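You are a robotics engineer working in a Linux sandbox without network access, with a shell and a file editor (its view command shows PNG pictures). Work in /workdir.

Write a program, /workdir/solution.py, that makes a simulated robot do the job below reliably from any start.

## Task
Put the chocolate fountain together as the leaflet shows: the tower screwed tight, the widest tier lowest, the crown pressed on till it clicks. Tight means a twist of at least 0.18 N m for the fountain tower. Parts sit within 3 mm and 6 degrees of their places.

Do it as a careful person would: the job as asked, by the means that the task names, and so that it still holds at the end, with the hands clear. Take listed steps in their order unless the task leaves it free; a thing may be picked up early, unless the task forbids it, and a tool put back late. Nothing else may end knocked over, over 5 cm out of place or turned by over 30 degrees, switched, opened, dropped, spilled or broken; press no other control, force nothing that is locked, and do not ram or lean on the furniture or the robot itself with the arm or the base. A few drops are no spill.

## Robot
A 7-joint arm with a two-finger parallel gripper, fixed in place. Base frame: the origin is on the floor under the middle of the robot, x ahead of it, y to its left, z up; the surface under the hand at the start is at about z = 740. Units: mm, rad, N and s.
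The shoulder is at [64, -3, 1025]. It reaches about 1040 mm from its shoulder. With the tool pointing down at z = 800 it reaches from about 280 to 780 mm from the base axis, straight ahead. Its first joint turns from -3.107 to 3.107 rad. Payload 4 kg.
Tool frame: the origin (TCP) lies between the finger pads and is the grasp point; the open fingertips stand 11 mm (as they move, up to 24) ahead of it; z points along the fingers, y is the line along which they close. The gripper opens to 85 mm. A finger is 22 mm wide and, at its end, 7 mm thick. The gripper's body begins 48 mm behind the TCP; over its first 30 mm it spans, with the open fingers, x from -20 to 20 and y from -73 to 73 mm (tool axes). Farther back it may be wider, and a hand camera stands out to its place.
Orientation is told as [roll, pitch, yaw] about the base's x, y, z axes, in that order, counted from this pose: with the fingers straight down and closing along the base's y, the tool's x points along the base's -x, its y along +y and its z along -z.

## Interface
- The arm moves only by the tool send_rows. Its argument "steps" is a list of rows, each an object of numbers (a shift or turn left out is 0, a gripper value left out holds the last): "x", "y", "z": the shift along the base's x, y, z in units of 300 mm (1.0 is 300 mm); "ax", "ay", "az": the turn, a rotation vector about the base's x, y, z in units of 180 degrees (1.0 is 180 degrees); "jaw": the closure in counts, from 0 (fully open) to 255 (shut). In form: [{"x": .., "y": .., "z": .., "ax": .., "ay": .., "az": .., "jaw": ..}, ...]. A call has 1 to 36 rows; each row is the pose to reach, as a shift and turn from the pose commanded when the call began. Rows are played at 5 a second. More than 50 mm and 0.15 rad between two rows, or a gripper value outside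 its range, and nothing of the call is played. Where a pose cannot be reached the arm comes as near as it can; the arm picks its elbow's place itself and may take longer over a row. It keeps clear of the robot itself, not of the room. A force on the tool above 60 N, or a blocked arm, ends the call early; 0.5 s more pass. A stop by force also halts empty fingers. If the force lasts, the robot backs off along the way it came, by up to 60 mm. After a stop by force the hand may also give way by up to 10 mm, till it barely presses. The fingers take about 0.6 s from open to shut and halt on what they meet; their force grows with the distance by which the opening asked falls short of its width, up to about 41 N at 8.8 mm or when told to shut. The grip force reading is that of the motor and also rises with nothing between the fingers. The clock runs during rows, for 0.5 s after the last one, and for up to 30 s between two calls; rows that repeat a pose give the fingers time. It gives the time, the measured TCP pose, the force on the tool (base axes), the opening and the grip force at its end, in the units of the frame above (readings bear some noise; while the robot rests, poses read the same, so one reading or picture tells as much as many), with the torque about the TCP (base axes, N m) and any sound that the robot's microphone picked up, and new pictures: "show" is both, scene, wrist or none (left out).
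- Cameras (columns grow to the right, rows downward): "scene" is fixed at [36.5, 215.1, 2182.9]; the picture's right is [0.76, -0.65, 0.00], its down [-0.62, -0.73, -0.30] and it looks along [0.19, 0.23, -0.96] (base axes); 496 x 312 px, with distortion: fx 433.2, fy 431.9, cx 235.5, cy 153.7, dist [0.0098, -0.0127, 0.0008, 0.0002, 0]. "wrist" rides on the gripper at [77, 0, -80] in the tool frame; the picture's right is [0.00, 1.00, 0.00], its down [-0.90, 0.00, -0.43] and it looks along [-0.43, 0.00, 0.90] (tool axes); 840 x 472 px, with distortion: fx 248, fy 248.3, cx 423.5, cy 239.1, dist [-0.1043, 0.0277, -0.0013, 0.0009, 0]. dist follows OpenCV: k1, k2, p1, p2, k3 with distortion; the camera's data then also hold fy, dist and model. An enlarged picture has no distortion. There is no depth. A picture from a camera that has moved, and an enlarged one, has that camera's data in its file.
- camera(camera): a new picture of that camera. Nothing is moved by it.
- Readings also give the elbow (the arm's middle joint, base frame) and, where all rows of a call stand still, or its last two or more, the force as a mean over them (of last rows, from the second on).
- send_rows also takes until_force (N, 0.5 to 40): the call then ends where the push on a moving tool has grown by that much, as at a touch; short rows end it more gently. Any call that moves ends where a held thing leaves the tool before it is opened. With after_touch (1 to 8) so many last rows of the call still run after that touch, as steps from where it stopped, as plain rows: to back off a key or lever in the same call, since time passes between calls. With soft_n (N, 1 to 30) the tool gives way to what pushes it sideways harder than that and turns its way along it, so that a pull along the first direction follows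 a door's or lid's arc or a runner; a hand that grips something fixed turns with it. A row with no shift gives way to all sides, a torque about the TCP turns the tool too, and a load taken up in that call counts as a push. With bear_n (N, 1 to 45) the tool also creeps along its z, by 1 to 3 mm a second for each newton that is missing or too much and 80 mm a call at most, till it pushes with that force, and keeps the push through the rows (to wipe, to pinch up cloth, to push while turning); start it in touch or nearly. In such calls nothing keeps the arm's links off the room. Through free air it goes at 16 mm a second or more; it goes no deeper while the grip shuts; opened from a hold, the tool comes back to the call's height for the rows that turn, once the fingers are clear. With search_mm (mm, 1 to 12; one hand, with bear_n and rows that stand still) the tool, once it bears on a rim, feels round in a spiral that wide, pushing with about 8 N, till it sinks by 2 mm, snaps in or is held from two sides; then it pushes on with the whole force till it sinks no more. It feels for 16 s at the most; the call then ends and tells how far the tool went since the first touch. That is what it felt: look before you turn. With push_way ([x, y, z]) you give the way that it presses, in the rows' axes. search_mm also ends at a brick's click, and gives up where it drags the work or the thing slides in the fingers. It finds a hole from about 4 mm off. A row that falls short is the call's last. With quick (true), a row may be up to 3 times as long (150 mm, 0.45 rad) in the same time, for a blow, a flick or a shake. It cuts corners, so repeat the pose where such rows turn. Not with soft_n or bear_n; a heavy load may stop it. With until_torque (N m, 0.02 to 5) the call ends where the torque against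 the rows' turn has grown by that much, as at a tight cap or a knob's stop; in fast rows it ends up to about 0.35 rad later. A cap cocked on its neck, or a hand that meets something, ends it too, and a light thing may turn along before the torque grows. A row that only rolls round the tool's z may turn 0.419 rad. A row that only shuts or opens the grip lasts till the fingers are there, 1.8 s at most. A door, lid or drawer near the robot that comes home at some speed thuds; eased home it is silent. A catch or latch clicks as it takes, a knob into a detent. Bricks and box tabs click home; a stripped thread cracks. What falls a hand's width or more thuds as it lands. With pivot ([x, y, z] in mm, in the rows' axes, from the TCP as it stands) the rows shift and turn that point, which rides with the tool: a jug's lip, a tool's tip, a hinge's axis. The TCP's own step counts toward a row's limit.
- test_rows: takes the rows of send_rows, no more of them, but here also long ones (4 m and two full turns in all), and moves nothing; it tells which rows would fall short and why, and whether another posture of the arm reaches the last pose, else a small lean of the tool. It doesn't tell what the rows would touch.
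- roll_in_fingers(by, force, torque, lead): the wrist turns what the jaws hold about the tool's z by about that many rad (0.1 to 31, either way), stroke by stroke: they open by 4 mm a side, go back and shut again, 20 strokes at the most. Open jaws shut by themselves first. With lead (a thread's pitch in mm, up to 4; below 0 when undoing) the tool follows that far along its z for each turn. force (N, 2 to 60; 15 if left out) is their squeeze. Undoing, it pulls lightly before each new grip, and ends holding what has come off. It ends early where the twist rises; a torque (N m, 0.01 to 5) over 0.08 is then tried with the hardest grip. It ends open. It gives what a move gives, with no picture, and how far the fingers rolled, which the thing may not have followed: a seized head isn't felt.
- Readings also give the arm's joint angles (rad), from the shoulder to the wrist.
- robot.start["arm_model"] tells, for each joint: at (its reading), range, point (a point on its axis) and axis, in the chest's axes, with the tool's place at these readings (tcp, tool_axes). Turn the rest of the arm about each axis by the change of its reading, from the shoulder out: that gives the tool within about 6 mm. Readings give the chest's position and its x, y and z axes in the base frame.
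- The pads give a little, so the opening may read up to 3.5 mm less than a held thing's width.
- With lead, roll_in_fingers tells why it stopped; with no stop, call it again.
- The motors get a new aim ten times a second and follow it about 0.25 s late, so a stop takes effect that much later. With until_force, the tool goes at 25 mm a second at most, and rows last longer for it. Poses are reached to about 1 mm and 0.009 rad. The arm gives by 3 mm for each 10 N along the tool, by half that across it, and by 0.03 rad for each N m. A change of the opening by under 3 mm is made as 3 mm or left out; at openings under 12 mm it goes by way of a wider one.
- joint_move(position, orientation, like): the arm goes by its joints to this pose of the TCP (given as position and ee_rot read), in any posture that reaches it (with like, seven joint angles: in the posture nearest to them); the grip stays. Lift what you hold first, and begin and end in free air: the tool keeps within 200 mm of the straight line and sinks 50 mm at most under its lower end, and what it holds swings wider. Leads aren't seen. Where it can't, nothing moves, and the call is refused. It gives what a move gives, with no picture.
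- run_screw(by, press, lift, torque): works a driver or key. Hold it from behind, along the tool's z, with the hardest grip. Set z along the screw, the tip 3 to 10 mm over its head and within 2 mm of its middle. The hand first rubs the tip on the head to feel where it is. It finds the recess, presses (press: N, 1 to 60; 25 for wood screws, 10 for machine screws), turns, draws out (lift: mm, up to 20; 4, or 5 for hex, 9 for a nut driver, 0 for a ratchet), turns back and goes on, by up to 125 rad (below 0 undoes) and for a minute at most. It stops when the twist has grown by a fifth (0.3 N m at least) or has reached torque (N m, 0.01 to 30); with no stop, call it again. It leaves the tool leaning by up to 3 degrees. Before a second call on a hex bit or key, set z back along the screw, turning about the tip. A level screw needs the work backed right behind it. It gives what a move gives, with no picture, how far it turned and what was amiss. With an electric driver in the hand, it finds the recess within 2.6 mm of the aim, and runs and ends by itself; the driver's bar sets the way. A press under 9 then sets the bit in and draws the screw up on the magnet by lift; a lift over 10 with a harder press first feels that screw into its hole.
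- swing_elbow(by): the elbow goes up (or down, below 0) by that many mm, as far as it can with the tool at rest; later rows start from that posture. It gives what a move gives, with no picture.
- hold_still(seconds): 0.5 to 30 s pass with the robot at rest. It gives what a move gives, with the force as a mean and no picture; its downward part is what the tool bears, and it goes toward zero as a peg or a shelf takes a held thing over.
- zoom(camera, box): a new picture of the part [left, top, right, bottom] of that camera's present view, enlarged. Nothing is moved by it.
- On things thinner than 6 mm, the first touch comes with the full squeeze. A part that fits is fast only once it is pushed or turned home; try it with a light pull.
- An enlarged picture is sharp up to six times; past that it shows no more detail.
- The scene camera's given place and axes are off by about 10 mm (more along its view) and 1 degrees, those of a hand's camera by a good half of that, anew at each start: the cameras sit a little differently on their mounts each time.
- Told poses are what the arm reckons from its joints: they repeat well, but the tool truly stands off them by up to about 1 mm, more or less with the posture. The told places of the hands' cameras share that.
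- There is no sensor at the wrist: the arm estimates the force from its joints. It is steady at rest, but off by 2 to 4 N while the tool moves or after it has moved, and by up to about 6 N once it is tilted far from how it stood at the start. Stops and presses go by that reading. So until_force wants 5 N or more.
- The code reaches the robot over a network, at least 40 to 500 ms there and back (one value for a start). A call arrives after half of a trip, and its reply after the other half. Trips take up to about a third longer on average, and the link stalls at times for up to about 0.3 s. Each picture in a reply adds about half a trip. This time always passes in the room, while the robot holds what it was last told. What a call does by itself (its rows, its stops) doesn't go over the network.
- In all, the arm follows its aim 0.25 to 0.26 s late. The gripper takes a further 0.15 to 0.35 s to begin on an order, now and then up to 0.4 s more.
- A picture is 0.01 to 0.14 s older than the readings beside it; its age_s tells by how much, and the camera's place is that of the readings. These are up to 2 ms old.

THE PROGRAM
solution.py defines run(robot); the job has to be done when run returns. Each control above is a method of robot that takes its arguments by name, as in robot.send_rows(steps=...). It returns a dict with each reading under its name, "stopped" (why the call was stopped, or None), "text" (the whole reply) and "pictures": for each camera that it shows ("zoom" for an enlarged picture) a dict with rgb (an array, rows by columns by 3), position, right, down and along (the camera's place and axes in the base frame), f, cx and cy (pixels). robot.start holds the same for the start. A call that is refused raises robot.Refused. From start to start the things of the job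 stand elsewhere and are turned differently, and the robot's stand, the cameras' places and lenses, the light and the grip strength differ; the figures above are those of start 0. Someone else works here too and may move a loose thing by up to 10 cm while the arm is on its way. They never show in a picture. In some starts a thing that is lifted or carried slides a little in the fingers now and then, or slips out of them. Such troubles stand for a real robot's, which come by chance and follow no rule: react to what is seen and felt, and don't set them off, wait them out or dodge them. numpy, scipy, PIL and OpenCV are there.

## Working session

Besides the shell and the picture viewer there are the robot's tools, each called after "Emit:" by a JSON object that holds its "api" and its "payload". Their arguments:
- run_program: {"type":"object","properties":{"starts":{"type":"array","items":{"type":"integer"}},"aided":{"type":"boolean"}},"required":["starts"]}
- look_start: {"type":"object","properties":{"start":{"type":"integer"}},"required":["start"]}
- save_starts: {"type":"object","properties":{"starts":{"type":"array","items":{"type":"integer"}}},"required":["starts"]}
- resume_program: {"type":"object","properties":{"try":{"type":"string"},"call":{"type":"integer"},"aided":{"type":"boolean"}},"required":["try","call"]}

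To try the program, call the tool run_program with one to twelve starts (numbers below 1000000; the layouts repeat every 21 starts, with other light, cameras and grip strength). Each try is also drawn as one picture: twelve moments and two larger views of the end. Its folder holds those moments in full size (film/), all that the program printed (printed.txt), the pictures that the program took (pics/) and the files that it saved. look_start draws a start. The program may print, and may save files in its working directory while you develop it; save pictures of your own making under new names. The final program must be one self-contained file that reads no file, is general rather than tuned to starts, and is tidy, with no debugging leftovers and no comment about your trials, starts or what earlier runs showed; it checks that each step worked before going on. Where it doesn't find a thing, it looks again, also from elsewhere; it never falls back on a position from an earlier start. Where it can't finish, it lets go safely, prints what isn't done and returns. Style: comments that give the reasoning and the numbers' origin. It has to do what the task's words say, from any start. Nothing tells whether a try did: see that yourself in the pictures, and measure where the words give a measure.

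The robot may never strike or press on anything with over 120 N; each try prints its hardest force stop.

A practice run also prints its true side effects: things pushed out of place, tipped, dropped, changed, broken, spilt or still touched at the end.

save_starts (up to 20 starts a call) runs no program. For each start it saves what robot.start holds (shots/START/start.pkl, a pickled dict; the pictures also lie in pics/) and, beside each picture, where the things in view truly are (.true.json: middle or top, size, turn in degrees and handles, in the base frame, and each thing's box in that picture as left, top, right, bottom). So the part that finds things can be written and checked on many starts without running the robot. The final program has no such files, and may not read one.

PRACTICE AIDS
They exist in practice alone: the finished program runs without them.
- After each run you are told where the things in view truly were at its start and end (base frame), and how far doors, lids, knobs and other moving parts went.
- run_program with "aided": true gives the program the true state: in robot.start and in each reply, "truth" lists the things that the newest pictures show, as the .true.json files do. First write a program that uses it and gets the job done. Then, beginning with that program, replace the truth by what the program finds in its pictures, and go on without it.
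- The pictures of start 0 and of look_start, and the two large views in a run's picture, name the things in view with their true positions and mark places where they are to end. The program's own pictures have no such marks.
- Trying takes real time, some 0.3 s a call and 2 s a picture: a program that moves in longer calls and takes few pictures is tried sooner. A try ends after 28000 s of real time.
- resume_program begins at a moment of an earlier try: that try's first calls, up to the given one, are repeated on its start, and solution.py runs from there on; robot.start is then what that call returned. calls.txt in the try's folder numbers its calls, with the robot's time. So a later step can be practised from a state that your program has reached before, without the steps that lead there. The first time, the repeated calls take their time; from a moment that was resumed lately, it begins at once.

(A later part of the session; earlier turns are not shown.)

```bash
cd /workdir && sed -n 1,420p solution.py
```

```text
"""Puts the chocolate fountain together in the leaflet's order.

Every part is a body of revolution, so one model does for all of them: its cross-section.
The wrist camera finds a part by fitting that model to the edges in enlarged pictures, and a
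planner picks a grip and a way that keep the hand clear of all else.  Each part is looked at
just before it is gripped, measured again in the fingers, and checked in its seat.
Units are mm, rad and N; places are in the base frame unless a name says otherwise.
"""
import itertools
from collections import namedtuple

import cv2
import numpy as np
from scipy.ndimage import maximum_filter, minimum_filter
from scipy.optimize import least_squares
from scipy.sparse.csgraph import dijkstra
from scipy.spatial.transform import Rotation

UP = np.array([0.0, 0.0, 1.0])
TABLE_Z = 740.0                     # told with the task
BOARD_Z = TABLE_Z + 12.0            # the parts are laid out on a board 800 x 340 x 12
BOARD_HALF = np.array([400.0, 170.0])
TABLE_HALF = np.array([458.0, 270.0])       # about the table's size, as deep as parts may have rolled
WALL_GAP = 15.0                             # a wall may rise this close beyond the table's end
STAND_OFF = 60.0                            # a part is looked at from this far before it is gripped


class Trouble(Exception):
    """A step went wrong in a way that a fresh look and another try may mend."""


class NoWay(Trouble):
    """There is no safe way to a pose; the arm is still in free air."""


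class Moved(Trouble):
    """A part is seen a little off its place, and its grip has to be planned anew."""


def unit(v):
    v = np.asarray(v, float)
    return v / np.maximum(np.linalg.norm(v, axis=-1, keepdims=True), 1e-12)


def turn(rotvec):
    return Rotation.from_rotvec(rotvec).as_matrix()


def angle(a, b):
    return float(np.arccos(np.clip(np.dot(a, b), -1, 1)))


def heading(azimuth):
    return np.stack([np.cos(azimuth), np.sin(azimuth), np.zeros_like(azimuth)], -1)


def turn_onto(a, b):
    """The least turn that takes direction a to direction b."""
    n = np.cross(a, b)
    return turn(angle(a, b) * (unit(n) if np.linalg.norm(n) > 1e-9 else across(a)[0]))


def combinations(*choices):
    """A row for each way to take one value from each of the choices."""
    return np.array(list(itertools.product(*choices)))


def across(axis):
    """Two unit vectors square to the axis and to each other."""
    e = unit(np.cross(axis, [1.0, 0, 0] if abs(axis[0]) < 0.9 else [0, 1.0, 0]))
    return e, np.cross(axis, e)


# ------------------------------------------------------------------------------- the parts

NEAR = 110        # distances to a part are told up to here: the wrist's radius and a margin
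WALL = 100        # a wall's edge label is this plus its number, which sets it apart from a rim's


class Shape:
    """A body of revolution.  section: its (radius, height) corners, outside upward;
    rims: the corners that show as sharp circles; walls: the sides that show an outline; marks: the
    edges (a rim, or WALL + a wall) that tell it from its like, or one of its ends from the other."""

    def __init__(self, name, colour, section, rims, walls, marks=()):
        self.name, self.colour, self.marks = name, colour, marks or rims[:1]
        self.section = np.array(section, float)
        self.rims, self.walls = rims, walls
        self.radius, self.height = self.section.max(0)
        self.size = np.hypot(self.radius, self.height / 2)
        # Signed distance to the section on a 1 mm grid, for clearances.
        z, r = np.meshgrid(np.arange(-NEAR, self.height + NEAR + 1), np.arange(self.radius + NEAR + 1))
        p = np.stack([r, z], -1)[:, :, None]
        a, d = self.section, np.roll(self.section, -1, 0) - self.section
        t = np.clip(((p - a) * d).sum(-1) / (d * d).sum(-1), 0, 1)
        gaps = np.linalg.norm(p - a - t[..., None] * d, axis=-1)
        gaps[..., (a[:, 0] == 0) & (d[:, 0] == 0)] = np.inf       # the axis is no surface
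        s = (p[..., 1] + 1e-3 - a[:, 1]) / np.where(d[:, 1] == 0, 1e-9, d[:, 1])
        inside = ((s > 0) & (s <= 1) & (a[:, 0] + s * d[:, 0] > p[..., 0] + 1e-3)).sum(-1) % 2
        self.field = (gaps.min(-1) * (1 - 2 * inside)).astype(np.float32)


def tier_shape(name, radius, height):
    """A domed skirt under a collar; the bore and the collar are alike on all tiers."""
    neck = height - 14.5
    return Shape(name, 'grey',
                 [(radius, 0), (0.55 * radius + 11, 0.62 * neck), (22.2, neck), (22.2, height), (18.7, height),
                  (17.5, height - 1.3), (17.5, height - 17.3), (21, height - 18), (radius - 2.5, 0)],
                 rims=[0, 2, 3, 5, 6], walls=[2])


# The sections were measured in enlarged pictures of the parts, to about 0.3 mm.
MOTOR = Shape('motor', 'red',
              [(77.5, 0), (77.7, 16), (67.8, 77.8), (60, 82), (12, 85), (12, 105), (10, 108.3), (0, 108.3), (0, 0)],
              rims=[1, 2, 5, 6], walls=[1, 4])
BOWL = Shape('bowl', 'grey', [(66, 0), (92, 42), (89.5, 42), (63.4, 4.2), (12.4, 4), (12.5, 0)],
             rims=[1, 3, 4, 5], walls=[0])
RING = Shape('sealing ring', 'blue', [(24, 0), (24, 6), (14, 6), (12.5, 4.8), (12.5, 1.2), (14, 0)],
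             rims=[1, 0, 3, 4], walls=[])
TOWER = Shape('tower', 'grey',
              [(23.1, 0), (21.1, 40), (17, 40), (17, 190), (15.55, 193), (13.85, 193), (13.85, 0)],
              rims=[0, 1, 2, 4, 5, 6], walls=[0, 2], marks=[0, 1, WALL])
AUGER = Shape('auger', 'grey',
              [(7.5, 0), (11, 4.5), (11, 160), (5, 163), (7, 168), (7, 201), (6, 202), (0, 202), (0, 0)],
              rims=[1, 5], walls=[1, 4], marks=[5, WALL + 4])
SLEEVE = Shape('spacer sleeve', 'dark', [(21, 0), (21, 22), (17.5, 22), (17.5, 0)],
               rims=[0, 1, 2, 3], walls=[0], marks=[1, WALL])
CROWN = Shape('crown', 'red',
              [(21.4, 0), (21.4, 12), (29, 28), (26, 28), (13.5, 12.2), (16.8, 12), (16.8, 1.3), (18, 0)],
              rims=[2, 0, 3, 4, 6], walls=[0, 1])
TIERS = [tier_shape('widest tier', 68, 36), tier_shape('wide tier', 57, 34),
         tier_shape('narrow tier', 46, 32), tier_shape('narrowest tier', 35, 30)]
# What is built onto the board: a cup for the auger, a peg, and a stand for the ring.
HOLDER = Shape('holder', None, [(22, 0), (22, 40), (12.5, 40), (12.5, 0)], rims=[0, 1, 2], walls=[0])
PEG = Shape('peg', None, [(11, 0), (11, 30), (0, 30), (0, 0)], rims=[0, 1], walls=[0])
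STAND = Shape('stand', None, [(18, 0), (18, 8), (11, 8), (11, 14), (0, 14), (0, 0)], rims=[3], walls=[])
FIXTURES = {HOLDER: (234, 115), PEG: (149, 114), STAND: (-136, 120)}      # in the board's own frame


class Body(namedtuple('Body', 'shape foot axis')):
    """A shape at a place: foot is the middle of its lower end, axis points to its upper end."""

    def at(self, height):
        return self.foot + height * self.axis

    @property
    def middle(self):
        return self.at(self.shape.height / 2)

    @property
    def top(self):
        return self.at(self.shape.height)

    def moved(self, p, R):
        """From the tool's frame to the base frame, with the tool at (p, R)."""
        return Body(self.shape, p + R @ self.foot, R @ self.axis)

    def seen_from(self, p, R):
        """From the base frame to the frame of a tool at (p, R)."""
        return Body(self.shape, (self.foot - p) @ R, self.axis @ R)

    def lowest(self):
        r, z = self.shape.section.T
        return self.foot[2] + (z * self.axis[2] - r * np.hypot(*self.axis[:2])).min()

    def distance(self, points):
        """Signed distance from the points to the surface, told up to NEAR."""
        d = points - self.foot
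        z = d @ self.axis
        r = np.sqrt(np.maximum((d * d).sum(-1) - z * z, 0))
        field = self.shape.field
        return field[np.minimum(r + 0.5, len(field) - 1).astype(int),
                     np.clip(z + NEAR + 0.5, 0, field.shape[1] - 1).astype(int)]

    def skin(self, spacing=9.0):
        """Points that cover the surface."""
        e, f = across(self.axis)
        points = []
        for a, b in zip(self.shape.section, np.roll(self.shape.section, -1, 0)):
            for r, z in np.linspace(a, b, int(np.linalg.norm(b - a) / spacing) + 1, endpoint=False):
                t = np.linspace(0, 2 * np.pi, int(2 * np.pi * r / spacing) + 1, endpoint=False)
                points.append(self.at(z) + r * (np.outer(np.cos(t), e) + np.outer(np.sin(t), f)))
        return np.vstack(points)

    def hides(self, points, eye):
        """Which points have this body between them and the eye: rays against its cones."""
        o, d = points - self.foot, unit(eye - points)
        oz, dz = (o @ self.axis)[:, None], (d @ self.axis)[:, None]
        r0, z0 = self.shape.section.T
        dr, dh = (np.roll(self.shape.section, -1, 0) - self.shape.section).T
        dh = np.where(dh == 0, 1e-3, dh)
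        m, n = r0 + dr / dh * (oz - z0), dr / dh * dz
        a = 1 - dz * dz - n * n
        b = (o * d).sum(1)[:, None] - oz * dz - m * n
        disc = b * b - a * ((o * o).sum(1)[:, None] - oz * oz - m * m)
        hit = np.zeros(a.shape, bool)
        for sign in (-1, 1):
            t = (sign * np.sqrt(np.maximum(disc, 0)) - b) / np.where(np.abs(a) < 1e-12, 1e-12, a)
            part = (oz + t * dz - z0) / dh
            hit |= (disc > 1e-6) & (t > 1.0) & (part >= 0) & (part <= 1)
        return hit.any(1)

    def outline(self, eye, count=48):
        """The edges that face the eye: points, their tangents and which edge each is on."""
        section, d = self.shape.section, eye - self.foot
        eye_z = d @ self.axis
        eye_r = np.linalg.norm(d - eye_z * self.axis)
        e = unit(d - eye_z * self.axis) if eye_r > 1e-6 else across(self.axis)[0]
        f = np.cross(self.axis, e)
        spacing = 2 * np.pi * max(self.shape.radius, self.shape.height / 4) / count
        points, tangents, outs, labels = [], [], [], []
        for i in self.shape.rims:
            r, z = section[i]
            t = np.linspace(0, 2 * np.pi, max(int(2 * np.pi * r / spacing), count // 2), endpoint=False)
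            out = np.outer(np.cos(t), e) + np.outer(np.sin(t), f)
            points.append(self.at(z) + r * out)
            tangents.append(np.cross(self.axis, out))
            outs.append(0 * out)
            labels += [i] * len(t)
        for i in self.shape.walls:
            (r0, z0), (r1, z1) = section[i], section[i + 1]
            cos = (r0 + (r1 - r0) / (z1 - z0) * (eye_z - z0)) / max(eye_r, 1e-6)
            if abs(cos) > 0.97:
                continue
            n = max(int((z1 - z0) / spacing), 3)
            s = (np.arange(n)[:, None] + 0.5) / n
            for sign in (-1, 1):
                out = cos * e + sign * np.sqrt(1 - cos * cos) * f
                a, b = self.at(z0) + r0 * out, self.at(z1) + r1 * out
                points.append(a + s * (b - a))
                tangents.append(np.tile(unit(b - a), (n, 1)))
                outs.append(np.tile(out, (n, 1)))
                labels += [WALL + i] * n
        points, tangents, outs, labels = np.vstack(points), np.vstack(tangents), np.vstack(outs), np.array(labels)
        seen = ~self.hides(points + 0.05 * outs, eye)       # lest a wall hide its own outline
        if self.shape is AUGER:         # from the side one sees between its flights, and the core's outline is 6 mm in
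            points -= 6 * outs * ((labels == WALL + 1) & (np.abs(unit(eye - points) @ self.axis) < 0.5))[:, None]
        return points[seen], tangents[seen], labels[seen]


# -------------------------------------------------------------------------------- the hand

CAMERA_AT = np.array([77.0, 0.0, -80.0])                       # told with the task
CAMERA_AXES = unit([[0, 1, 0], [-0.902, 0, -0.432], [-0.432, 0, 0.902]])   # right, down, along


def tip_ahead(gap):
    """The fingertips swing on 57 mm links: 11 mm ahead of the TCP when open, 24 when shut."""
    return 11 + 0.93 * (np.sqrt(57.2 ** 2 - (gap / 2 - 4.9) ** 2) - 43.1)


def finger_boxes(gap):
    """(low, high) corners in the tool frame of what the wrist camera sees of the hand."""
    tip, y = tip_ahead(gap), gap / 2
    boxes = [([-20, -42, -100], [20, 42, -54])]
    for x, y0, y1, z0, z1 in ((11, y + 0.5, y + 7, tip - 38, tip - 0.5), (11, y + 0.5, y + 12, tip - 45, tip - 6),
                              (19, y + 2, y + 14, tip - 56, tip - 43), (19, 8 + y / 2, y + 14, tip - 90, tip - 56),
                              (13, y + 8, y + 33, tip - 62, tip - 40), (13, y + 20, y + 44, tip - 95, tip - 54)):
        boxes += [([-x, y0, z0], [x, y1, z1]), ([-x, -y1, z0], [x, -y0, z1])]
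    return np.array(boxes, float)


# ------------------------------------------------------------------- pictures and fitting

class View:
    """An enlarged picture (these have no distortion).  For the wrist camera it also holds the
    tool's pose and the error of the camera's mount: a shift and a turn in the tool's axes."""

    def __init__(self, picture, tool=None, gap=85.0, mount=None):
        self.rgb, self.tool, self.gap = picture['rgb'], tool, gap
        self.told_eye = np.array(picture['position'], float)
        self.told_axes = Rotation.from_matrix([picture[k] for k in ('right', 'down', 'along')]).as_matrix()
        self.f, self.centre = picture['f'], np.array([picture['cx'], picture['cy']])
        self.mount = np.zeros(6) if mount is None else mount
        # Logarithms make an edge count alike in light and in shade.
        self.log = cv2.GaussianBlur(np.log(self.rgb.astype(np.float32) + 24), (0, 0), 1.0)
        self.edge_cache = {}
        self.held = None       # a part in the fingers, which hides others
        self.berth = 1.5       # mm round the fingers that count as hidden too

    @classmethod
    def planned(cls, p, R, gap, mount=None):
        """A blank view, at a third of the size, that tells what the camera would see from a pose."""
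        right, down, along = CAMERA_AXES @ R.T
        return cls(dict(rgb=np.zeros((148, 280, 3)), position=p + R @ CAMERA_AT, right=right, down=down, along=along,
                        f=83.0, cx=140.0, cy=74.0), (p, R), gap, mount)

    @property
    def eye(self):
        return self.told_eye if self.tool is None else self.told_eye + self.tool[1] @ self.mount[:3]

    @property
    def axes(self):
        return self.told_axes if self.tool is None else self.told_axes @ turn(self.tool[1] @ self.mount[3:]).T

    def pixel(self, points):
        c = (points - self.eye) @ self.axes.T
        return self.centre + self.f * c[..., :2] / np.maximum(c[..., 2:], 1.0)

    def ray(self, pixel):
        xy = (np.asarray(pixel, float) - self.centre) / self.f
        return unit(np.concatenate([xy, np.ones_like(xy[..., :1])], -1) @ self.axes)

    def on_level(self, pixel, z):
        ray = self.ray(pixel)
        return self.eye + ray * (z - self.eye[2]) / np.minimum(ray[..., 2:], -0.05)

    def scale(self, point):
        """Pixels per mm at that point."""
        return self.f / max((point - self.eye) @ self.axes[2], 30.0)

    def shows(self, points, border=4):
        """Which points are inside the picture and not behind the fingers."""
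        uv = self.pixel(points)
        seen = ((uv > border) & (uv < np.array(self.rgb.shape[1::-1]) - 1 - border)).all(-1)
        seen &= (points - self.eye) @ self.axes[2] > 20
        if self.tool is not None:
            p, R = self.tool
            eye, d = (self.eye - p) @ R, (points - self.eye) @ R
            boxes = finger_boxes(self.gap) + np.array([[-self.berth], [self.berth]])
            t = (boxes - eye)[None] / np.where(np.abs(d) < 1e-9, 1e-9, d)[:, None, None]
            near, far = t.min(2).max(-1), t.max(2).min(-1)
            seen &= ~((near < far) & (near < 1) & (far > 0)).any(1)
        return seen

    def edges_of(self, body, others=(), count=48):
        """The body's edges in this picture: points, pixels, normals and edge labels."""
        points, tangents, labels = body.outline(self.eye, count)
        seen = self.shows(points)
        for other in [*others, self.held]:
            if other is not None and seen.any():
                seen[seen] = ~other.hides(points[seen], self.eye)
        points, tangents = points[seen], tangents[seen]
        uv = self.pixel(points)
        t = unit(self.pixel(points + 0.1 * tangents) - uv)
        return points, uv, t[:, ::-1] * [-1, 1], labels[seen]

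    def span(self, body, others=()):
        """Over how many pixels the body's edges spread."""
        uv = self.edges_of(body, others)[1]
        return np.linalg.norm(np.ptp(uv, axis=0)) if len(uv) else 0.0

    def find_steps(self, uv, normals, reach):
        """Offset and strength of the best colour step along each normal, within reach pixels."""
        s = np.arange(-reach - 1, reach + 2)
        line = uv[:, None] + normals[:, None] * s[:, None]
        aside = normals[:, None, ::-1] * [-1, 1]
        colour = sum(cv2.remap(self.log, (line + k * aside).astype(np.float32), None, cv2.INTER_LINEAR,
                               borderMode=cv2.BORDER_REPLICATE) for k in (-2, 0, 2)) / 3
        step = np.linalg.norm(colour[:, 2:] - colour[:, :-2], axis=2)
        a, b, c = step[:, :-2], step[:, 1:-1], step[:, 2:]
        merit = np.sqrt(b) * ((b >= a) & (b >= c)) * np.exp(-0.5 * (s[2:-2] / (0.6 * reach)) ** 2)
        i, j = np.arange(len(uv)), merit.argmax(1)
        a, b, c = a[i, j], b[i, j], c[i, j]
        offset = s[2:-2][j] + np.clip(0.5 * (a - c) / np.minimum(a - 2 * b + c, -1e-6), -1, 1)
        return offset, np.where(merit[i, j] > 0, b, 0)

    def edge_maps(self, shrink):
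        """For eight directions: how much more the colour changes across than along."""
        if shrink not in self.edge_cache:
            small = cv2.resize(self.log, None, fx=1 / shrink, fy=1 / shrink, interpolation=cv2.INTER_AREA)
            gx, gy = cv2.Sobel(small, -1, 1, 0) / 4, cv2.Sobel(small, -1, 0, 1) / 4
            rise = [np.linalg.norm(gx * np.cos(t) + gy * np.sin(t), axis=2) for t in np.arange(8) * np.pi / 8]
            maps = [np.maximum(rise[k] - rise[(k + 4) % 8], 0) for k in range(8)]
            self.edge_cache[shrink] = np.array([cv2.GaussianBlur(m / (m + 0.15), (0, 0), 0.7) for m in maps],
                                               np.float32)
        return self.edge_cache[shrink]


def direction_bins(normals):
    return np.round(np.arctan2(normals[..., 1], normals[..., 0]) * 8 / np.pi).astype(int) % 8


def slide(body, view, reach, others=(), level=True):
    """Shifts the body by up to reach mm to where its edges match the picture best; it keeps its
    height if level, else its distance.  Gives the match (0..1) and the shifted body."""
    scale = view.scale(body.middle)
    shrink = int(np.clip(round(scale * max(0.8, body.shape.size / 70)), 1, 8))
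    maps = view.edge_maps(shrink)
    _, uv, normals, _ = view.edges_of(body, others)
    if len(uv) < 12:
        return 0.0, body
    n = int(reach * scale / shrink) + 1
    total = np.zeros((2 * n + 1, 2 * n + 1), np.float32)
    for (x, y), k in zip(np.round((uv + 0.5) / shrink - 0.5).astype(int), direction_bins(normals)):
        x0, y0 = max(x - n, 0), max(y - n, 0)
        patch = maps[k, y0:y + n + 1, x0:x + n + 1]
        total[y0 - y + n:y0 - y + n + patch.shape[0], x0 - x + n:x0 - x + n + patch.shape[1]] += patch
    y, x = np.unravel_index(total.argmax(), total.shape)
    pixel = view.pixel(body.middle) + shrink * np.array([x - n, y - n])
    middle = (view.on_level(pixel, body.middle[2]) if level
              else view.eye + view.ray(pixel) * np.linalg.norm(body.middle - view.eye))
    return float(total.max()) / len(uv), body._replace(foot=body.foot + middle - body.middle)


POSE_JITTER, AIM_JITTER = 0.4, 0.002     # mm and rad; poses are told to about 1 mm at worst


class Fit(namedtuple('Fit', 'body match marks shown weight')):
    """match: the share of the edges in view that was found; marks: that of the marks alone; shown: the
    share of the outline that the best view shows; weight: the inverse covariance of place and lean."""

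    @property
    def merit(self):
        """How sure it is that this very part is there: a few edges, or those that it shares with
        its like, may match by chance."""
        return min(self.match, (self.match + 2 * self.marks) / 3) * min(2 * self.shown, 1)


def fit(start, views, others=(), slack=(30.0, 30.0, 30.0), lean=0.5, axes=np.eye(3), guess=None):
    """Draws the body's edges onto those in the views by Gauss-Newton steps.  It may leave its
    place by about slack (mm, along the columns of axes) and its axis by about lean (rad)."""
    body = guess or start
    prior = np.zeros((6, 6))
    prior[:3, :3] = axes @ np.diag(1 / np.square(slack)) @ axes.T
    prior[3:, 3:] = axes @ np.diag(np.ones(3) / np.square(lean)) @ axes.T
    jitter = [np.zeros(2) for _ in views]      # pixels: the arm's told pose is a little off in each view
    for within in (3.0, 3.0, 1.8, 1.8, 1.2, 1.0, 0.8, 0.8, 0.8):      # mm
        weight, pull, found, follow = np.zeros((6, 6)), np.zeros(6), {}, {}
        for k, view in enumerate(views):
```

```bash
cd /workdir && sed -n 420,860p solution.py
```

```text
        for k, view in enumerate(views):
            points, uv, normals, labels = view.edges_of(body, others, 72)
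            if len(uv) < 8:
                continue
            scale = view.scale(body.middle)
            pixels = max(int(within * scale), 2) + 1
            offset, strength = view.find_steps(uv + jitter[k], normals, pixels)
            c = (points - view.eye) @ view.axes.T
            grad = view.f / c[:, 2:] * np.c_[normals, -(normals * c[:, :2]).sum(1) / c[:, 2]] @ view.axes
            J = np.c_[grad, np.cross(points - body.middle, grad)]
            # An edge point is good to about a pixel, and neighbours share their errors.
            w = 0.3 * strength / (strength + 0.1) / (1 + (offset / (0.3 * pixels)) ** 2) / max(1, scale / 4) ** 2
            weight += J.T @ (J * w[:, None])
            pull += J.T @ (w * offset)
            if len(views) > 1:
                stiff = 1 / ((POSE_JITTER * scale) ** 2 + (AIM_JITTER * view.f) ** 2)
                mixed = J.T @ (normals * w[:, None])
                give = np.linalg.inv(normals.T @ (normals * w[:, None]) + stiff * np.eye(2))
                own = normals.T @ (w * offset) - stiff * jitter[k]
                weight -= mixed @ give @ mixed.T
                pull -= mixed @ give @ own
                follow[k] = give @ own, give @ mixed.T
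            tolerance = max(1.0, 0.4 * scale)
            found[view] = np.clip(strength / 0.06 - 0.3, 0, 1) * np.exp(-0.5 * (offset / tolerance) ** 2), labels
        if not found:
            return Fit(start, 0.0, 0.0, 0.0, weight)
        drift = np.r_[body.middle - start.middle, np.cross(start.axis, body.axis)]
        spin = np.r_[0, 0, 0, body.axis]                        # turning about the axis shows nothing
        step = np.linalg.solve(weight + prior + 1e9 * np.outer(spin, spin), pull - prior @ drift)
        for k, (own, shared) in follow.items():
            jitter[k] += own - shared @ step
        axis = turn(step[3:]) @ body.axis
        body = Body(body.shape, body.middle + step[:3] - axis * body.shape.height / 2, axis)
    view = max(found, key=lambda v: len(found[v][0]))
    shown = len(found[view][0]) / max(len(body.outline(view.eye, 72)[0]), 40)       # end on, there may be none
    found, labels = np.hstack(list(found.values()))
    marks = np.isin(labels, body.shape.marks)
    return Fit(body, found.mean(), found[marks].mean() if marks.sum() > 3 else found.mean(), shown, weight)


def best_fit(start, views, others, slack, lean, axes=np.eye(3), tries=16):
    """Gleams on steel and edges that run side by side can catch a fit; so it is begun from several
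    poses, drawn round the expected one and round the best so far."""
    draw = np.random.default_rng(0).standard_normal

    def merit(seen):
        drift = np.r_[(seen.body.middle - start.middle) @ axes / slack,
                      np.cross(start.axis, seen.body.axis) @ axes / lean]
        return seen.match - 0.01 * drift @ drift

    best = fit(start, views, others, slack, lean, axes)
    for k in range(tries):
        if best.match > 0.9:
            break
        base, spread = (best.body, 0.5) if k % 2 else (start, min(k / 4, 1))
        axis = turn(spread * axes @ (draw(3) * lean)) @ base.axis
        guess = Body(base.shape, base.middle + spread * axes @ (draw(3) * slack) - axis * base.shape.height / 2, axis)
        guess = slide(guess, views[k // 2 % len(views)], 2 * max(slack), others, level=False)[1]
        best = max(best, fit(start, views, others, slack, lean, axes, guess), key=merit)
    return best


def calibrate(motor, views):
    """Finds the error of the wrist camera's mount from views of the motor out of several
    directions: with the right mount they all put it at one place on the board.  Sets the mount,
    which the views share, and gives the motor and by how much the views still disagree."""
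    mount, misfit = views[0].mount, np.inf
    for reach in (25, 8, 2):
        sightings = []
        for view in views:
            tries = [slide(motor._replace(foot=motor.foot + d * view.axes[2]), view, reach, level=False)
                     for d in np.linspace(-reach, reach, 9)]
            seen = fit(max(tries, key=lambda t: t[0])[1], [view], lean=0.01)
            if seen.match > 0.5:
                spread = np.linalg.inv(seen.weight[:3, :3] + 1e-3 * np.eye(3)) + 0.3 ** 2 * np.eye(3)
                sightings.append((view, view.axes @ (seen.body.middle - view.eye),
                                  np.linalg.cholesky(np.linalg.inv(view.axes @ spread @ view.axes.T)).T))
        if len(sightings) < (2 if reach > 2 else 4):
            return motor, np.inf

        def errors(x):
            mount[:] = x[:6]
            middle = np.r_[x[6:], motor.middle[2]]
            return np.concatenate([w @ (view.axes @ (middle - view.eye) - c) for view, c, w in sightings]
                                  + [x[:3] / 8, x[3:6] / 0.012])       # the told errors of the mount

        x = least_squares(errors, np.r_[mount, motor.foot[:2]], x_scale=[1, 1, 1, .003, .003, .003, 1, 1]).x
        misfit = np.abs(errors(x)[:-6]).max()
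        motor = motor._replace(foot=np.r_[x[6:], motor.foot[2]])
    return motor, misfit


# ------------------------------------------------------------ finding the board and the parts

class Slab(namedtuple('Slab', 'middle yaw half')):
    """The board, or the table's front part: u runs along it, v across and away from the robot."""

    @property
    def axes(self):
        return np.array([heading(self.yaw), heading(self.yaw + np.pi / 2), UP])

    def point(self, u, v, z=BOARD_Z):
        return np.stack(np.broadcast_arrays(u, v, z), -1) @ self.axes + self.middle * [1, 1, 0]

    def local(self, points):
        return (points - self.middle * [1, 1, 0]) @ self.axes.T

    def beyond(self, points):
        """How far the points are outside its ends and its sides."""
        return np.abs(self.local(points)[..., :2]) - self.half

    def outline(self, z):
        """Points along its edges at that height, and their tangents."""
        corners = self.point(*(self.half * [(-1, -1), (1, -1), (1, 1), (-1, 1), (-1, -1)]).T, z)
        points = np.linspace(corners[:-1], corners[1:], 400)
        return points.reshape(-1, 3), unit(np.gradient(points, axis=0)).reshape(-1, 3)


class Bench(namedtuple('Bench', 'table board leaflet')):
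    """What stays put.  The leaflet is given by its lower edge, from which it leans back."""

    def fixtures(self):
        return [Body(shape, self.board.point(*place), UP) for shape, place in FIXTURES.items()]

    def floor(self, points):
        return np.where(self.board.beyond(points).max(-1) < 0, BOARD_Z, TABLE_Z)

    def to_floor(self, points):
        """Signed distance to the board or the table under it."""
        out = np.concatenate([self.board.beyond(points), points[..., 2:] - BOARD_Z], -1)
        box = np.linalg.norm(np.maximum(out, 0), axis=-1) + np.minimum(out.max(-1), 0)
        return np.minimum(box, points[..., 2] - TABLE_Z)

    def to_leaflet(self, points):
        """It leans back by some 35 degrees; 25 leaves room for error."""
        u, v, z = np.moveaxis(self.leaflet.local(points), -1, 0)
        return np.maximum(np.abs(u) - self.leaflet.half[0], 0.42 * (z - TABLE_Z) - 0.91 * v)

    def off_table(self, points, margin):
        """Which points are not on the bare table top by that margin, but on the leaflet or past an edge."""
        u, v, _ = np.moveaxis(self.table.local(points), -1, 0)
        inside = np.minimum(self.table.half[0] - np.abs(u), self.table.half[1] + 200 - np.abs(v - 200))
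        return np.minimum(inside, self.to_leaflet(points)) < margin

    def rest(self, shape, middle, axis):
        """The body with its middle over that place, let down till it touches."""
        body = Body(shape, middle - axis * shape.height / 2, axis)
        skin = body.skin()
        return body._replace(foot=body.foot + UP * (self.floor(skin) - skin[:, 2]).max())


def rise_across(views, points, measure):
    """For rows of points on the table: how a measure of the colour rises from row to row, as the
    mean along the row.  Steps are clipped, so that a few things lying across count for little."""
    total = count = 0
    for view in views:
        seen = cv2.remap(view.log, view.pixel(points).astype(np.float32), None, cv2.INTER_LINEAR,
                         borderValue=(np.nan,) * 3) @ measure
        rise = np.clip(np.pad(seen[4:] - seen[:-4], ((2, 2), (0, 0))), -0.12, 0.12)
        total, count = total + np.nansum(rise, 1), count + np.isfinite(rise).sum(1)
    return total / np.maximum(count, points.shape[1] / 2)


def find_table(views, near, yaws, reach):
    """The table's front edge and its two ends: there warm wood meets grey floor or wall.  Gives
    how clear they are, and the table's front part (as deep as parts may lie)."""
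    shifts, warmth, best = np.arange(-reach, reach, reach / 60)[:, None], np.array([1, 0, -1]), (-1, None)
    for yaw in yaws:
        frame = Slab(near, yaw, None)
        front = rise_across(views, frame.point(np.arange(-400, 400, 6), shifts - TABLE_HALF[1], TABLE_Z), warmth)
        v = shifts[front.argmax(), 0]
        along = v + np.arange(10, 400, 6) - TABLE_HALF[1]
        ends = [rise_across(views, frame.point(side * (TABLE_HALF[0] - shifts), along, TABLE_Z), warmth)
                for side in (-1, 1)]
        left, right = [shifts[end.argmax(), 0] for end in ends]
        merit = (2 * front.max() + ends[0].max() + ends[1].max()) / 4
        if merit > best[0]:
            best = merit, Slab(frame.point((left - right) / 2, v), yaw, TABLE_HALF - [(left + right) / 2, 0])
    return best


def find_board(views, table):
    """The board lies about midway along the table's front, nearly square to it; it casts a thin shadow."""
    shifts, light, best = np.arange(-35, 35, 1.0)[:, None], np.ones(3) / 3, (-1, None)
    start = table.point(0, BOARD_HALF[1] + 30 - table.half[1])
    for yaw in table.yaw + np.radians(np.arange(-4, 4.1, 0.25)):
        frame, place, merit = Slab(start, yaw, BOARD_HALF), [], 0
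        for k, rows in enumerate((lambda a, b: frame.point(a, b), lambda a, b: frame.point(b, a))):
            along, clear = np.arange(5 - BOARD_HALF[1 - k], BOARD_HALF[1 - k], 3), 0
            for side in (-1, 1):
                points = rows(shifts + side * BOARD_HALF[k], along)
                inside = table.beyond(points)[..., k].max(1) < -8
                clear = clear + np.where(inside, -side * rise_across(views, points, light), -1)
            place.append(shifts[clear.argmax(), 0])
            merit += clear.max() * BOARD_HALF[1 - k]
        if merit > best[0]:
            best = merit, Slab(frame.point(*place), yaw, BOARD_HALF)
    return best[1]


def colour_maps(view, board):
    """How red, blue, grey or dark each pixel is beside the board, which cancels the colour cast."""
    grid = board.point(*np.meshgrid(np.arange(-390, 400, 15), np.arange(-160, 170, 15))).reshape(-1, 3)
    x, y = view.pixel(grid[view.shows(grid)]).astype(int).T
    d = view.log - np.median(view.log[y, x] if len(x) > 50 else view.log.reshape(-1, 3), 0)
    red, blue, light = d[..., 0] - d[..., 1], d[..., 2] - d[..., :2].mean(2), d.mean(2)
    around = cv2.resize(cv2.medianBlur(np.clip(128 + 60 * light[::8, ::8], 0, 255).astype(np.uint8), 19),
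                        light.shape[::-1]) / 60 - 128 / 60
    red, blue, grey, dark = np.clip(np.float32([red / 0.12 - 1, blue / 0.15 - 4, blue / 0.12 - 0.4,
                                                (around - light) / 0.35 - 0.4]), 0, 1)
    return dict(red=red, blue=blue, grey=grey * (1 - blue), dark=dark * (1 - red))


def find_leaflet(views, table, board):
    """The leaflet's lower edge: the front of a grey patch behind the board that is wider than any part."""
    v, u = np.meshgrid(np.arange(-30, 430, 4), np.arange(15 - table.half[0], table.half[0] - 15, 4))
    points = table.point(u, v, TABLE_Z)
    seen = np.array([cv2.remap(colour_maps(view, board)['grey'], view.pixel(points).astype(np.float32), None,
                               cv2.INTER_LINEAR, borderValue=np.nan) for view in views])
    grey = np.nansum(seen, 0) > 0.5 * np.isfinite(seen).sum(0) - 0.01          # unseen counts as grey
    grey &= board.local(points)[..., 1] > BOARD_HALF[1]
    grey = cv2.morphologyEx(cv2.morphologyEx(grey.astype(np.uint8), cv2.MORPH_CLOSE, np.ones((3, 3))), cv2.MORPH_OPEN,
                            cv2.getStructuringElement(cv2.MORPH_ELLIPSE, (15, 15)))
    front = points[np.arange(len(u)), np.where(grey.any(1), grey.argmax(1), -1)]
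    best = None, None
    for i, j in itertools.combinations(range(0, len(front), 6), 2):
        edge = Slab(front[i], np.arctan2(*(front[j] - front[i])[1::-1]), None)
        off = edge.local(front)[:, 1]
        on = (np.abs(off) < 5) & (table.local(front)[:, 1] < table.half[1])
        merit = on.sum() - 3 * (off < -10).sum()
        if on.any() and (best[0] is None or merit > best[0]):
            low, high = edge.local(front[on])[[0, -1], 0]
            best = merit, Slab(edge.point((low + high) / 2, 0), edge.yaw, np.array([(high - low) / 2 + 25, 0]))
    return best[1] or Slab(table.point(0, table.half[1]), table.yaw, table.half)


def repeats(body, bodies):
    """How many of the bodies are that shape at that place."""
    return sum(other.shape is body.shape and np.linalg.norm(other.middle - body.middle) < 12 for other in bodies)


def resting_poses(shape, bench, things):
    """Middles and axes of all the ways in which a part may lie on the table or lean on the things.
    Let down at each place and in each direction, it stays where no small turn brings it lower."""
    step, table = min(7.0, shape.size / 6), bench.table
    pad = int(shape.size / step) + 2
    u, v = [np.arange(-half - pad * step, half + pad * step, step) for half in table.half]
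    places = table.point(u[:, None], v)
    ground = (4 * bench.floor(places)).astype(np.int16)         # heights in quarters of a mm, to save memory
    for skin in (body.skin(step / 2) for body in things):
        cells = np.round((table.local(skin)[:, :2] - [u[0], v[0]]) / step).astype(int)
        np.maximum.at(ground, tuple(np.clip(cells, 0, np.array(ground.shape) - 1).T), (4 * skin[:, 2]).astype(np.int16))
    n = int(shape.size / 4.5) + 1          # steps to a right angle, each moving the far edge by 7 mm
    tilt, azimuth = np.mgrid[:n + 1 if shape in (RING, SLEEVE) else 2 * n + 1, :4 * n] * np.pi / (2 * n)
    axes = heading(azimuth) * np.sin(tilt)[..., None] + UP * np.cos(tilt)[..., None]
    places = places[pad:-pad, pad:-pad]
    heights = np.zeros(axes.shape[:2] + places.shape[:2], np.int16)
    skin = Body(shape, -UP * shape.height / 2, UP).skin(step)
    for k in np.ndindex(axes.shape[:2]):
        points = skin @ turn_onto(UP, axes[k]).T @ table.axes.T
        points = points[points[:, 2].argsort()]
        # Only the underside counts, and one point of it for every other cell is enough.
        points = points[np.unique(np.round(points[:, :2] / (2 * step)) @ [1, 1000], return_index=True)[1]]
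        for i, j, z in np.round(points * [1 / step, 1 / step, 4] + [pad, pad, 0]).astype(int).tolist():
            np.maximum(heights[k], ground[i:i + len(places), j:j + places.shape[1]] - z, out=heights[k])
    stable = heights < minimum_filter(heights, (3, 3, 1, 1), mode=['nearest', 'wrap', 'nearest', 'nearest']) + 2
    stable[np.abs(axes[:, 0, 2]) > 0.9999, 1:] = False       # straight up or down, the azimuth makes no difference
    t, a, i, j = np.nonzero(stable)
    return np.c_[places[i, j, :2], heights[stable] / 4], axes[t, a]


class Search:
    """Looks for parts in a set of views.  Colour proposes places, edges decide; what has been
    found is painted out, so that it isn't taken for something else."""

    def __init__(self, views, bench, known=(), misses=()):
        self.views, self.bench, self.board, self.known, self.misses = views, bench, bench.board, [], misses
        self.colours = [colour_maps(view, bench.board) for view in views]
        for view, maps in zip(views, self.colours):
            # Floor, wall and leaflet are grey or dark as well.
            below = view.on_level(np.moveaxis(np.indices(view.rgb.shape[:2])[::-1], 0, -1), TABLE_Z)
            off = bench.off_table(below, 4)
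            maps['grey'][off] = maps['dark'][off] = np.nan
        for body in known:
            self.paint_out(body)

    def paint_out(self, body):
        self.known.append(body)
        for view, maps in zip(self.views, self.colours):
            hull = cv2.convexHull(np.clip(view.pixel(body.skin()), -2000, 2000).astype(np.int32))
            for colour in maps.values():
                cv2.fillConvexPoly(colour, hull, np.nan)

    def share(self, colour, points):
        """For sets of points: the mean of that colour over those that show."""
        total = count = 0
        for view, maps in zip(self.views, self.colours):
            value = cv2.remap(maps[colour], view.pixel(points).astype(np.float32), None,
                              cv2.INTER_NEAREST, borderValue=np.nan)
            total, count = total + np.nansum(value, 1), count + np.isfinite(value).sum(1)
        return total / np.maximum(count, 0.6 * points.shape[1])

    def seeds(self, shape, axes, number):
        """The places and axes where the part's colour fills its outline best, and not its surroundings."""
        u, v = np.meshgrid(np.arange(-460, 461, 7.0), np.arange(-215, 331, 7.0))
        places, merits = self.board.point(u, v).reshape(-1, 3), []
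        places[:, 2] = self.bench.floor(places)
        for axis in axes:
            body = Body(shape, -axis * shape.height / 2, axis)
            lift, colour = -UP * body.lowest(), shape.colour
            skin, out = body.skin(), heading(np.arange(16) * np.pi / 8)
            inside = skin[np.linspace(0, len(skin) - 1, 24).astype(int)]
            around = skin[(skin @ out.T).argmax(0)] + 9 * out
            if shape is TOWER and abs(axis[2]) > 0.9:
                # Upright steel mirrors the board; only the bore stands out.
                colour, inside, around = 'dark', UP * shape.height / 2 + 7 * out, UP * shape.height / 2 + 22 * out
            elif shape.height > 100 and abs(axis[2]) < 0.9:
                # Lying steel mirrors the board too, save along its middle line.
                inside = np.outer(np.linspace(-0.45, 0.45, 16) * shape.height, axis)
                around = np.vstack([inside[::2] + side * (shape.radius + 8) * np.cross(UP, axis) for side in (1, -1)])
            merit = self.share(colour, places[:, None] + lift + inside[::4])
            some = merit > 0.3
            merit[some] = (self.share(colour, places[some, None] + lift + inside)
                           - 0.7 * self.share(colour, places[some, None] + lift + around)) if some.any() else 0
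            merits.append(merit * some)
        merits = np.array(merits)
        for _ in range(number):
            k, i = np.unravel_index(merits.argmax(), merits.shape)
            if merits[k, i] < 0.25:
                return
            merits[:, np.linalg.norm(places - places[i], axis=1) < 0.7 * shape.radius + 6] = 0
            yield places[i], axes[k]

    def variants(self, shape, place, axis):
        """The ways in which the part may rest there; over the board's edge it leans outward."""
        if abs(axis[2]) < 0.9:
            axes = [sign * turn(UP * a) @ (axis * (1 - UP)) + UP * pitch for sign in (1, -1) for a in (-0.07, 0, 0.07)
                    for pitch in (-0.1, -0.03, 0.04)]
            return [self.bench.rest(shape, place, unit(a)) for a in axes]
        bodies = [self.bench.rest(shape, place, axis)]
        if shape.height > 100:
            return bodies
        if shape is RING:
            bodies.append(bodies[0]._replace(foot=bodies[0].foot + 8 * UP))        # on its stand
        outward = self.board.axes[:2] * np.sign(self.board.local(place)[:2, None])
        outward = list(outward[self.board.beyond(place) > -20])
        for out in outward + [unit(a + b) for a, b in itertools.combinations(outward, 2)]:
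            bodies += [self.bench.rest(shape, place, turn_onto(UP, unit(UP + s * out)) @ axis)
                       for s in (0.15, 0.3, 0.45, 0.65) if s < 16 / shape.radius]
        return bodies

    def recall(self, bodies):
        """Those of the bodies that are still seen at their places, or whose places don't show."""
        kept = []
        for body in bodies:
            others = self.known + [other for other in bodies if other is not body]
            seen = fit(body, self.views, others, slack=(2, 2, 1), lean=0.03)
            if seen.shown < 0.5 or seen.merit > 0.35:
                kept.append(body if seen.shown < 0.5 else seen.body)
        for body in kept:
            self.paint_out(body)
        return kept

    def fits_near(self, bodies, reach):
        """Slides each body in the views that show most of it, and fits the two that match best."""
        tries = []
        for body in bodies:
            slid = [slide(body, view, reach, self.known) for view in self.views
                    if len(view.edges_of(body, self.known)[0]) > 0.5 * len(body.outline(view.eye)[0])]
            tries += sorted(slid, key=lambda t: -t[0])[:1]
        return [fit(body, self.views, self.known, slack=(10, 10, 3), lean=0.1)
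                for _, body in sorted(tries, key=lambda t: -t[0])[:2]]

    def find(self, shape, axes, number=1, least=0.45, thorough=False):
        """The best fits of that shape, so many at most, and none with less than the least merit.
        It is looked for with those axes and then, if thorough, in any pose at all."""
        fits, seeds = [], list(self.seeds(shape, axes, 5 + 2 * number))
        if shape is AUGER:          # so slender a thing may not stand out by its colour
            seeds.append((self.board.point(*FIXTURES[HOLDER]), UP))
        for place, axis in seeds:
            fits += self.fits_near(self.variants(shape, place, axis), 10 + shape.size / 10)
        if shape.height > 100 and fits:
            # A lying tube matches anywhere along its line and either way round; its ends have to decide.
            body = max(fits, key=lambda f: f.match).body
            for sign in (1, -1) if abs(body.axis[2]) < 0.9 else ():
                fits += self.fits_near([other for other in self.variants(shape, body.middle, body.axis)
                                        if sign * other.axis @ body.axis > 0], 70)
            fits.append(best_fit(max(fits, key=self.merit).body, self.views, self.known, (5, 5, 3), 0.04, tries=8))
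        # The more poses are tried, the better the best chance match is; so an odd pose needs a higher merit.
        fits = [self.tinted(seen) for seen in fits]
        found = self.keep([seen for seen in fits if self.merit(seen) > least + 0.13], number, self.stands_apart)
        if thorough and len(found) < number:
            odd = [seen for seen in map(self.tinted, self.rummage(shape)) if self.merit(seen) > least + 0.13]
            found += self.keep(odd, number - len(found), self.is_free)
        return found + self.keep([seen for seen in fits if seen.merit > least], number - len(found), self.stands_apart)

    def keep(self, fits, number, possible):
        """The best of the possible fits, so many at most; they are known from then on."""
        found = []
        for seen in sorted(fits, key=lambda f: -self.merit(f)):
            if len(found) < number and possible(seen.body):
                sunk = max(-self.bench.to_floor(seen.body.skin()).min(), 0)
                found.append(seen._replace(body=seen.body._replace(foot=seen.body.foot + sunk * UP)))
                self.paint_out(found[-1].body)
        return found

    def strange_edges(self, view, shrink):
        """The view's edge maps without the edges of what is known, and how far each of their pixels sees."""
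        maps = view.edge_maps(shrink)
        explained, depth = np.zeros(maps.shape, bool), np.full(maps.shape[1:], np.inf, np.float32)
        last = np.array(depth.shape[::-1]) - 1
        for points, tangents, *_ in ([body.outline(view.eye, 400) for body in self.known]
                                     + [self.board.outline(BOARD_Z), self.bench.table.outline(TABLE_Z)]):
            uv = view.pixel(points)
            x, y = np.clip(uv / shrink, 0, last).astype(int).T
            explained[(direction_bins(view.pixel(points + tangents) - uv) + 4) % 8, y, x] = True
        for skin in (body.skin(2.5) for body in self.known):
            x, y = np.clip(view.pixel(skin) / shrink, 0, last).astype(int).T
            np.minimum.at(depth, (y, x), np.linalg.norm(skin - view.eye, axis=1))
        below = view.on_level(shrink * np.moveaxis(np.indices(depth.shape)[::-1], 0, -1), TABLE_Z)
        depth[self.bench.off_table(below, 14) | ~view.shows(below.reshape(-1, 3), 2 * shrink).reshape(depth.shape)] = 0
        explained = maximum_filter(explained, 3, mode=['wrap', 'nearest', 'nearest'])
        return maximum_filter(maps * ~explained, (1, 3, 3)), depth

    def support(self, shape, middles, axes, view, count=32):
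        """For many poses at once: the strange edges along the outline, and the share of it that is in sight."""
        shrink = int(np.clip(round(view.scale(self.board.point(0, 0)) * min(3.0, shape.size / 12)), 1, 8))
        maps, depth = self.strange_edges(view, shrink)
        # The outline depends only on the angle from which the axis is seen.
        body, outlines, sums = Body(shape, -UP * shape.height / 2, UP), [], []
        for a in np.linspace(0.06, np.pi - 0.06, 25):
            points, tangents, _ = body.outline(450 * np.array([np.sin(a), 0, np.cos(a)]))
            some = np.linspace(0, len(points) - 1, count).astype(int)
            outlines.append(np.vstack([points[some], points[some] + tangents[some]]))
        outlines = np.float32(outlines)
        for k in range(0, len(axes), 4000):
            middle, axis = (np.float32(x @ view.axes.T) for x in (middles[k:k + 4000] - view.eye, axes[k:k + 4000]))
            aspect = np.arccos(np.clip(-(axis * unit(middle)).sum(1), -1, 1))
            side = np.float32(unit(np.cross(middle, axis)))
            frame = np.stack([np.cross(side, axis), side, axis], 1)
            c = middle[:, None] + outlines[np.round(aspect * 24 / np.pi).astype(int)] @ frame
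```

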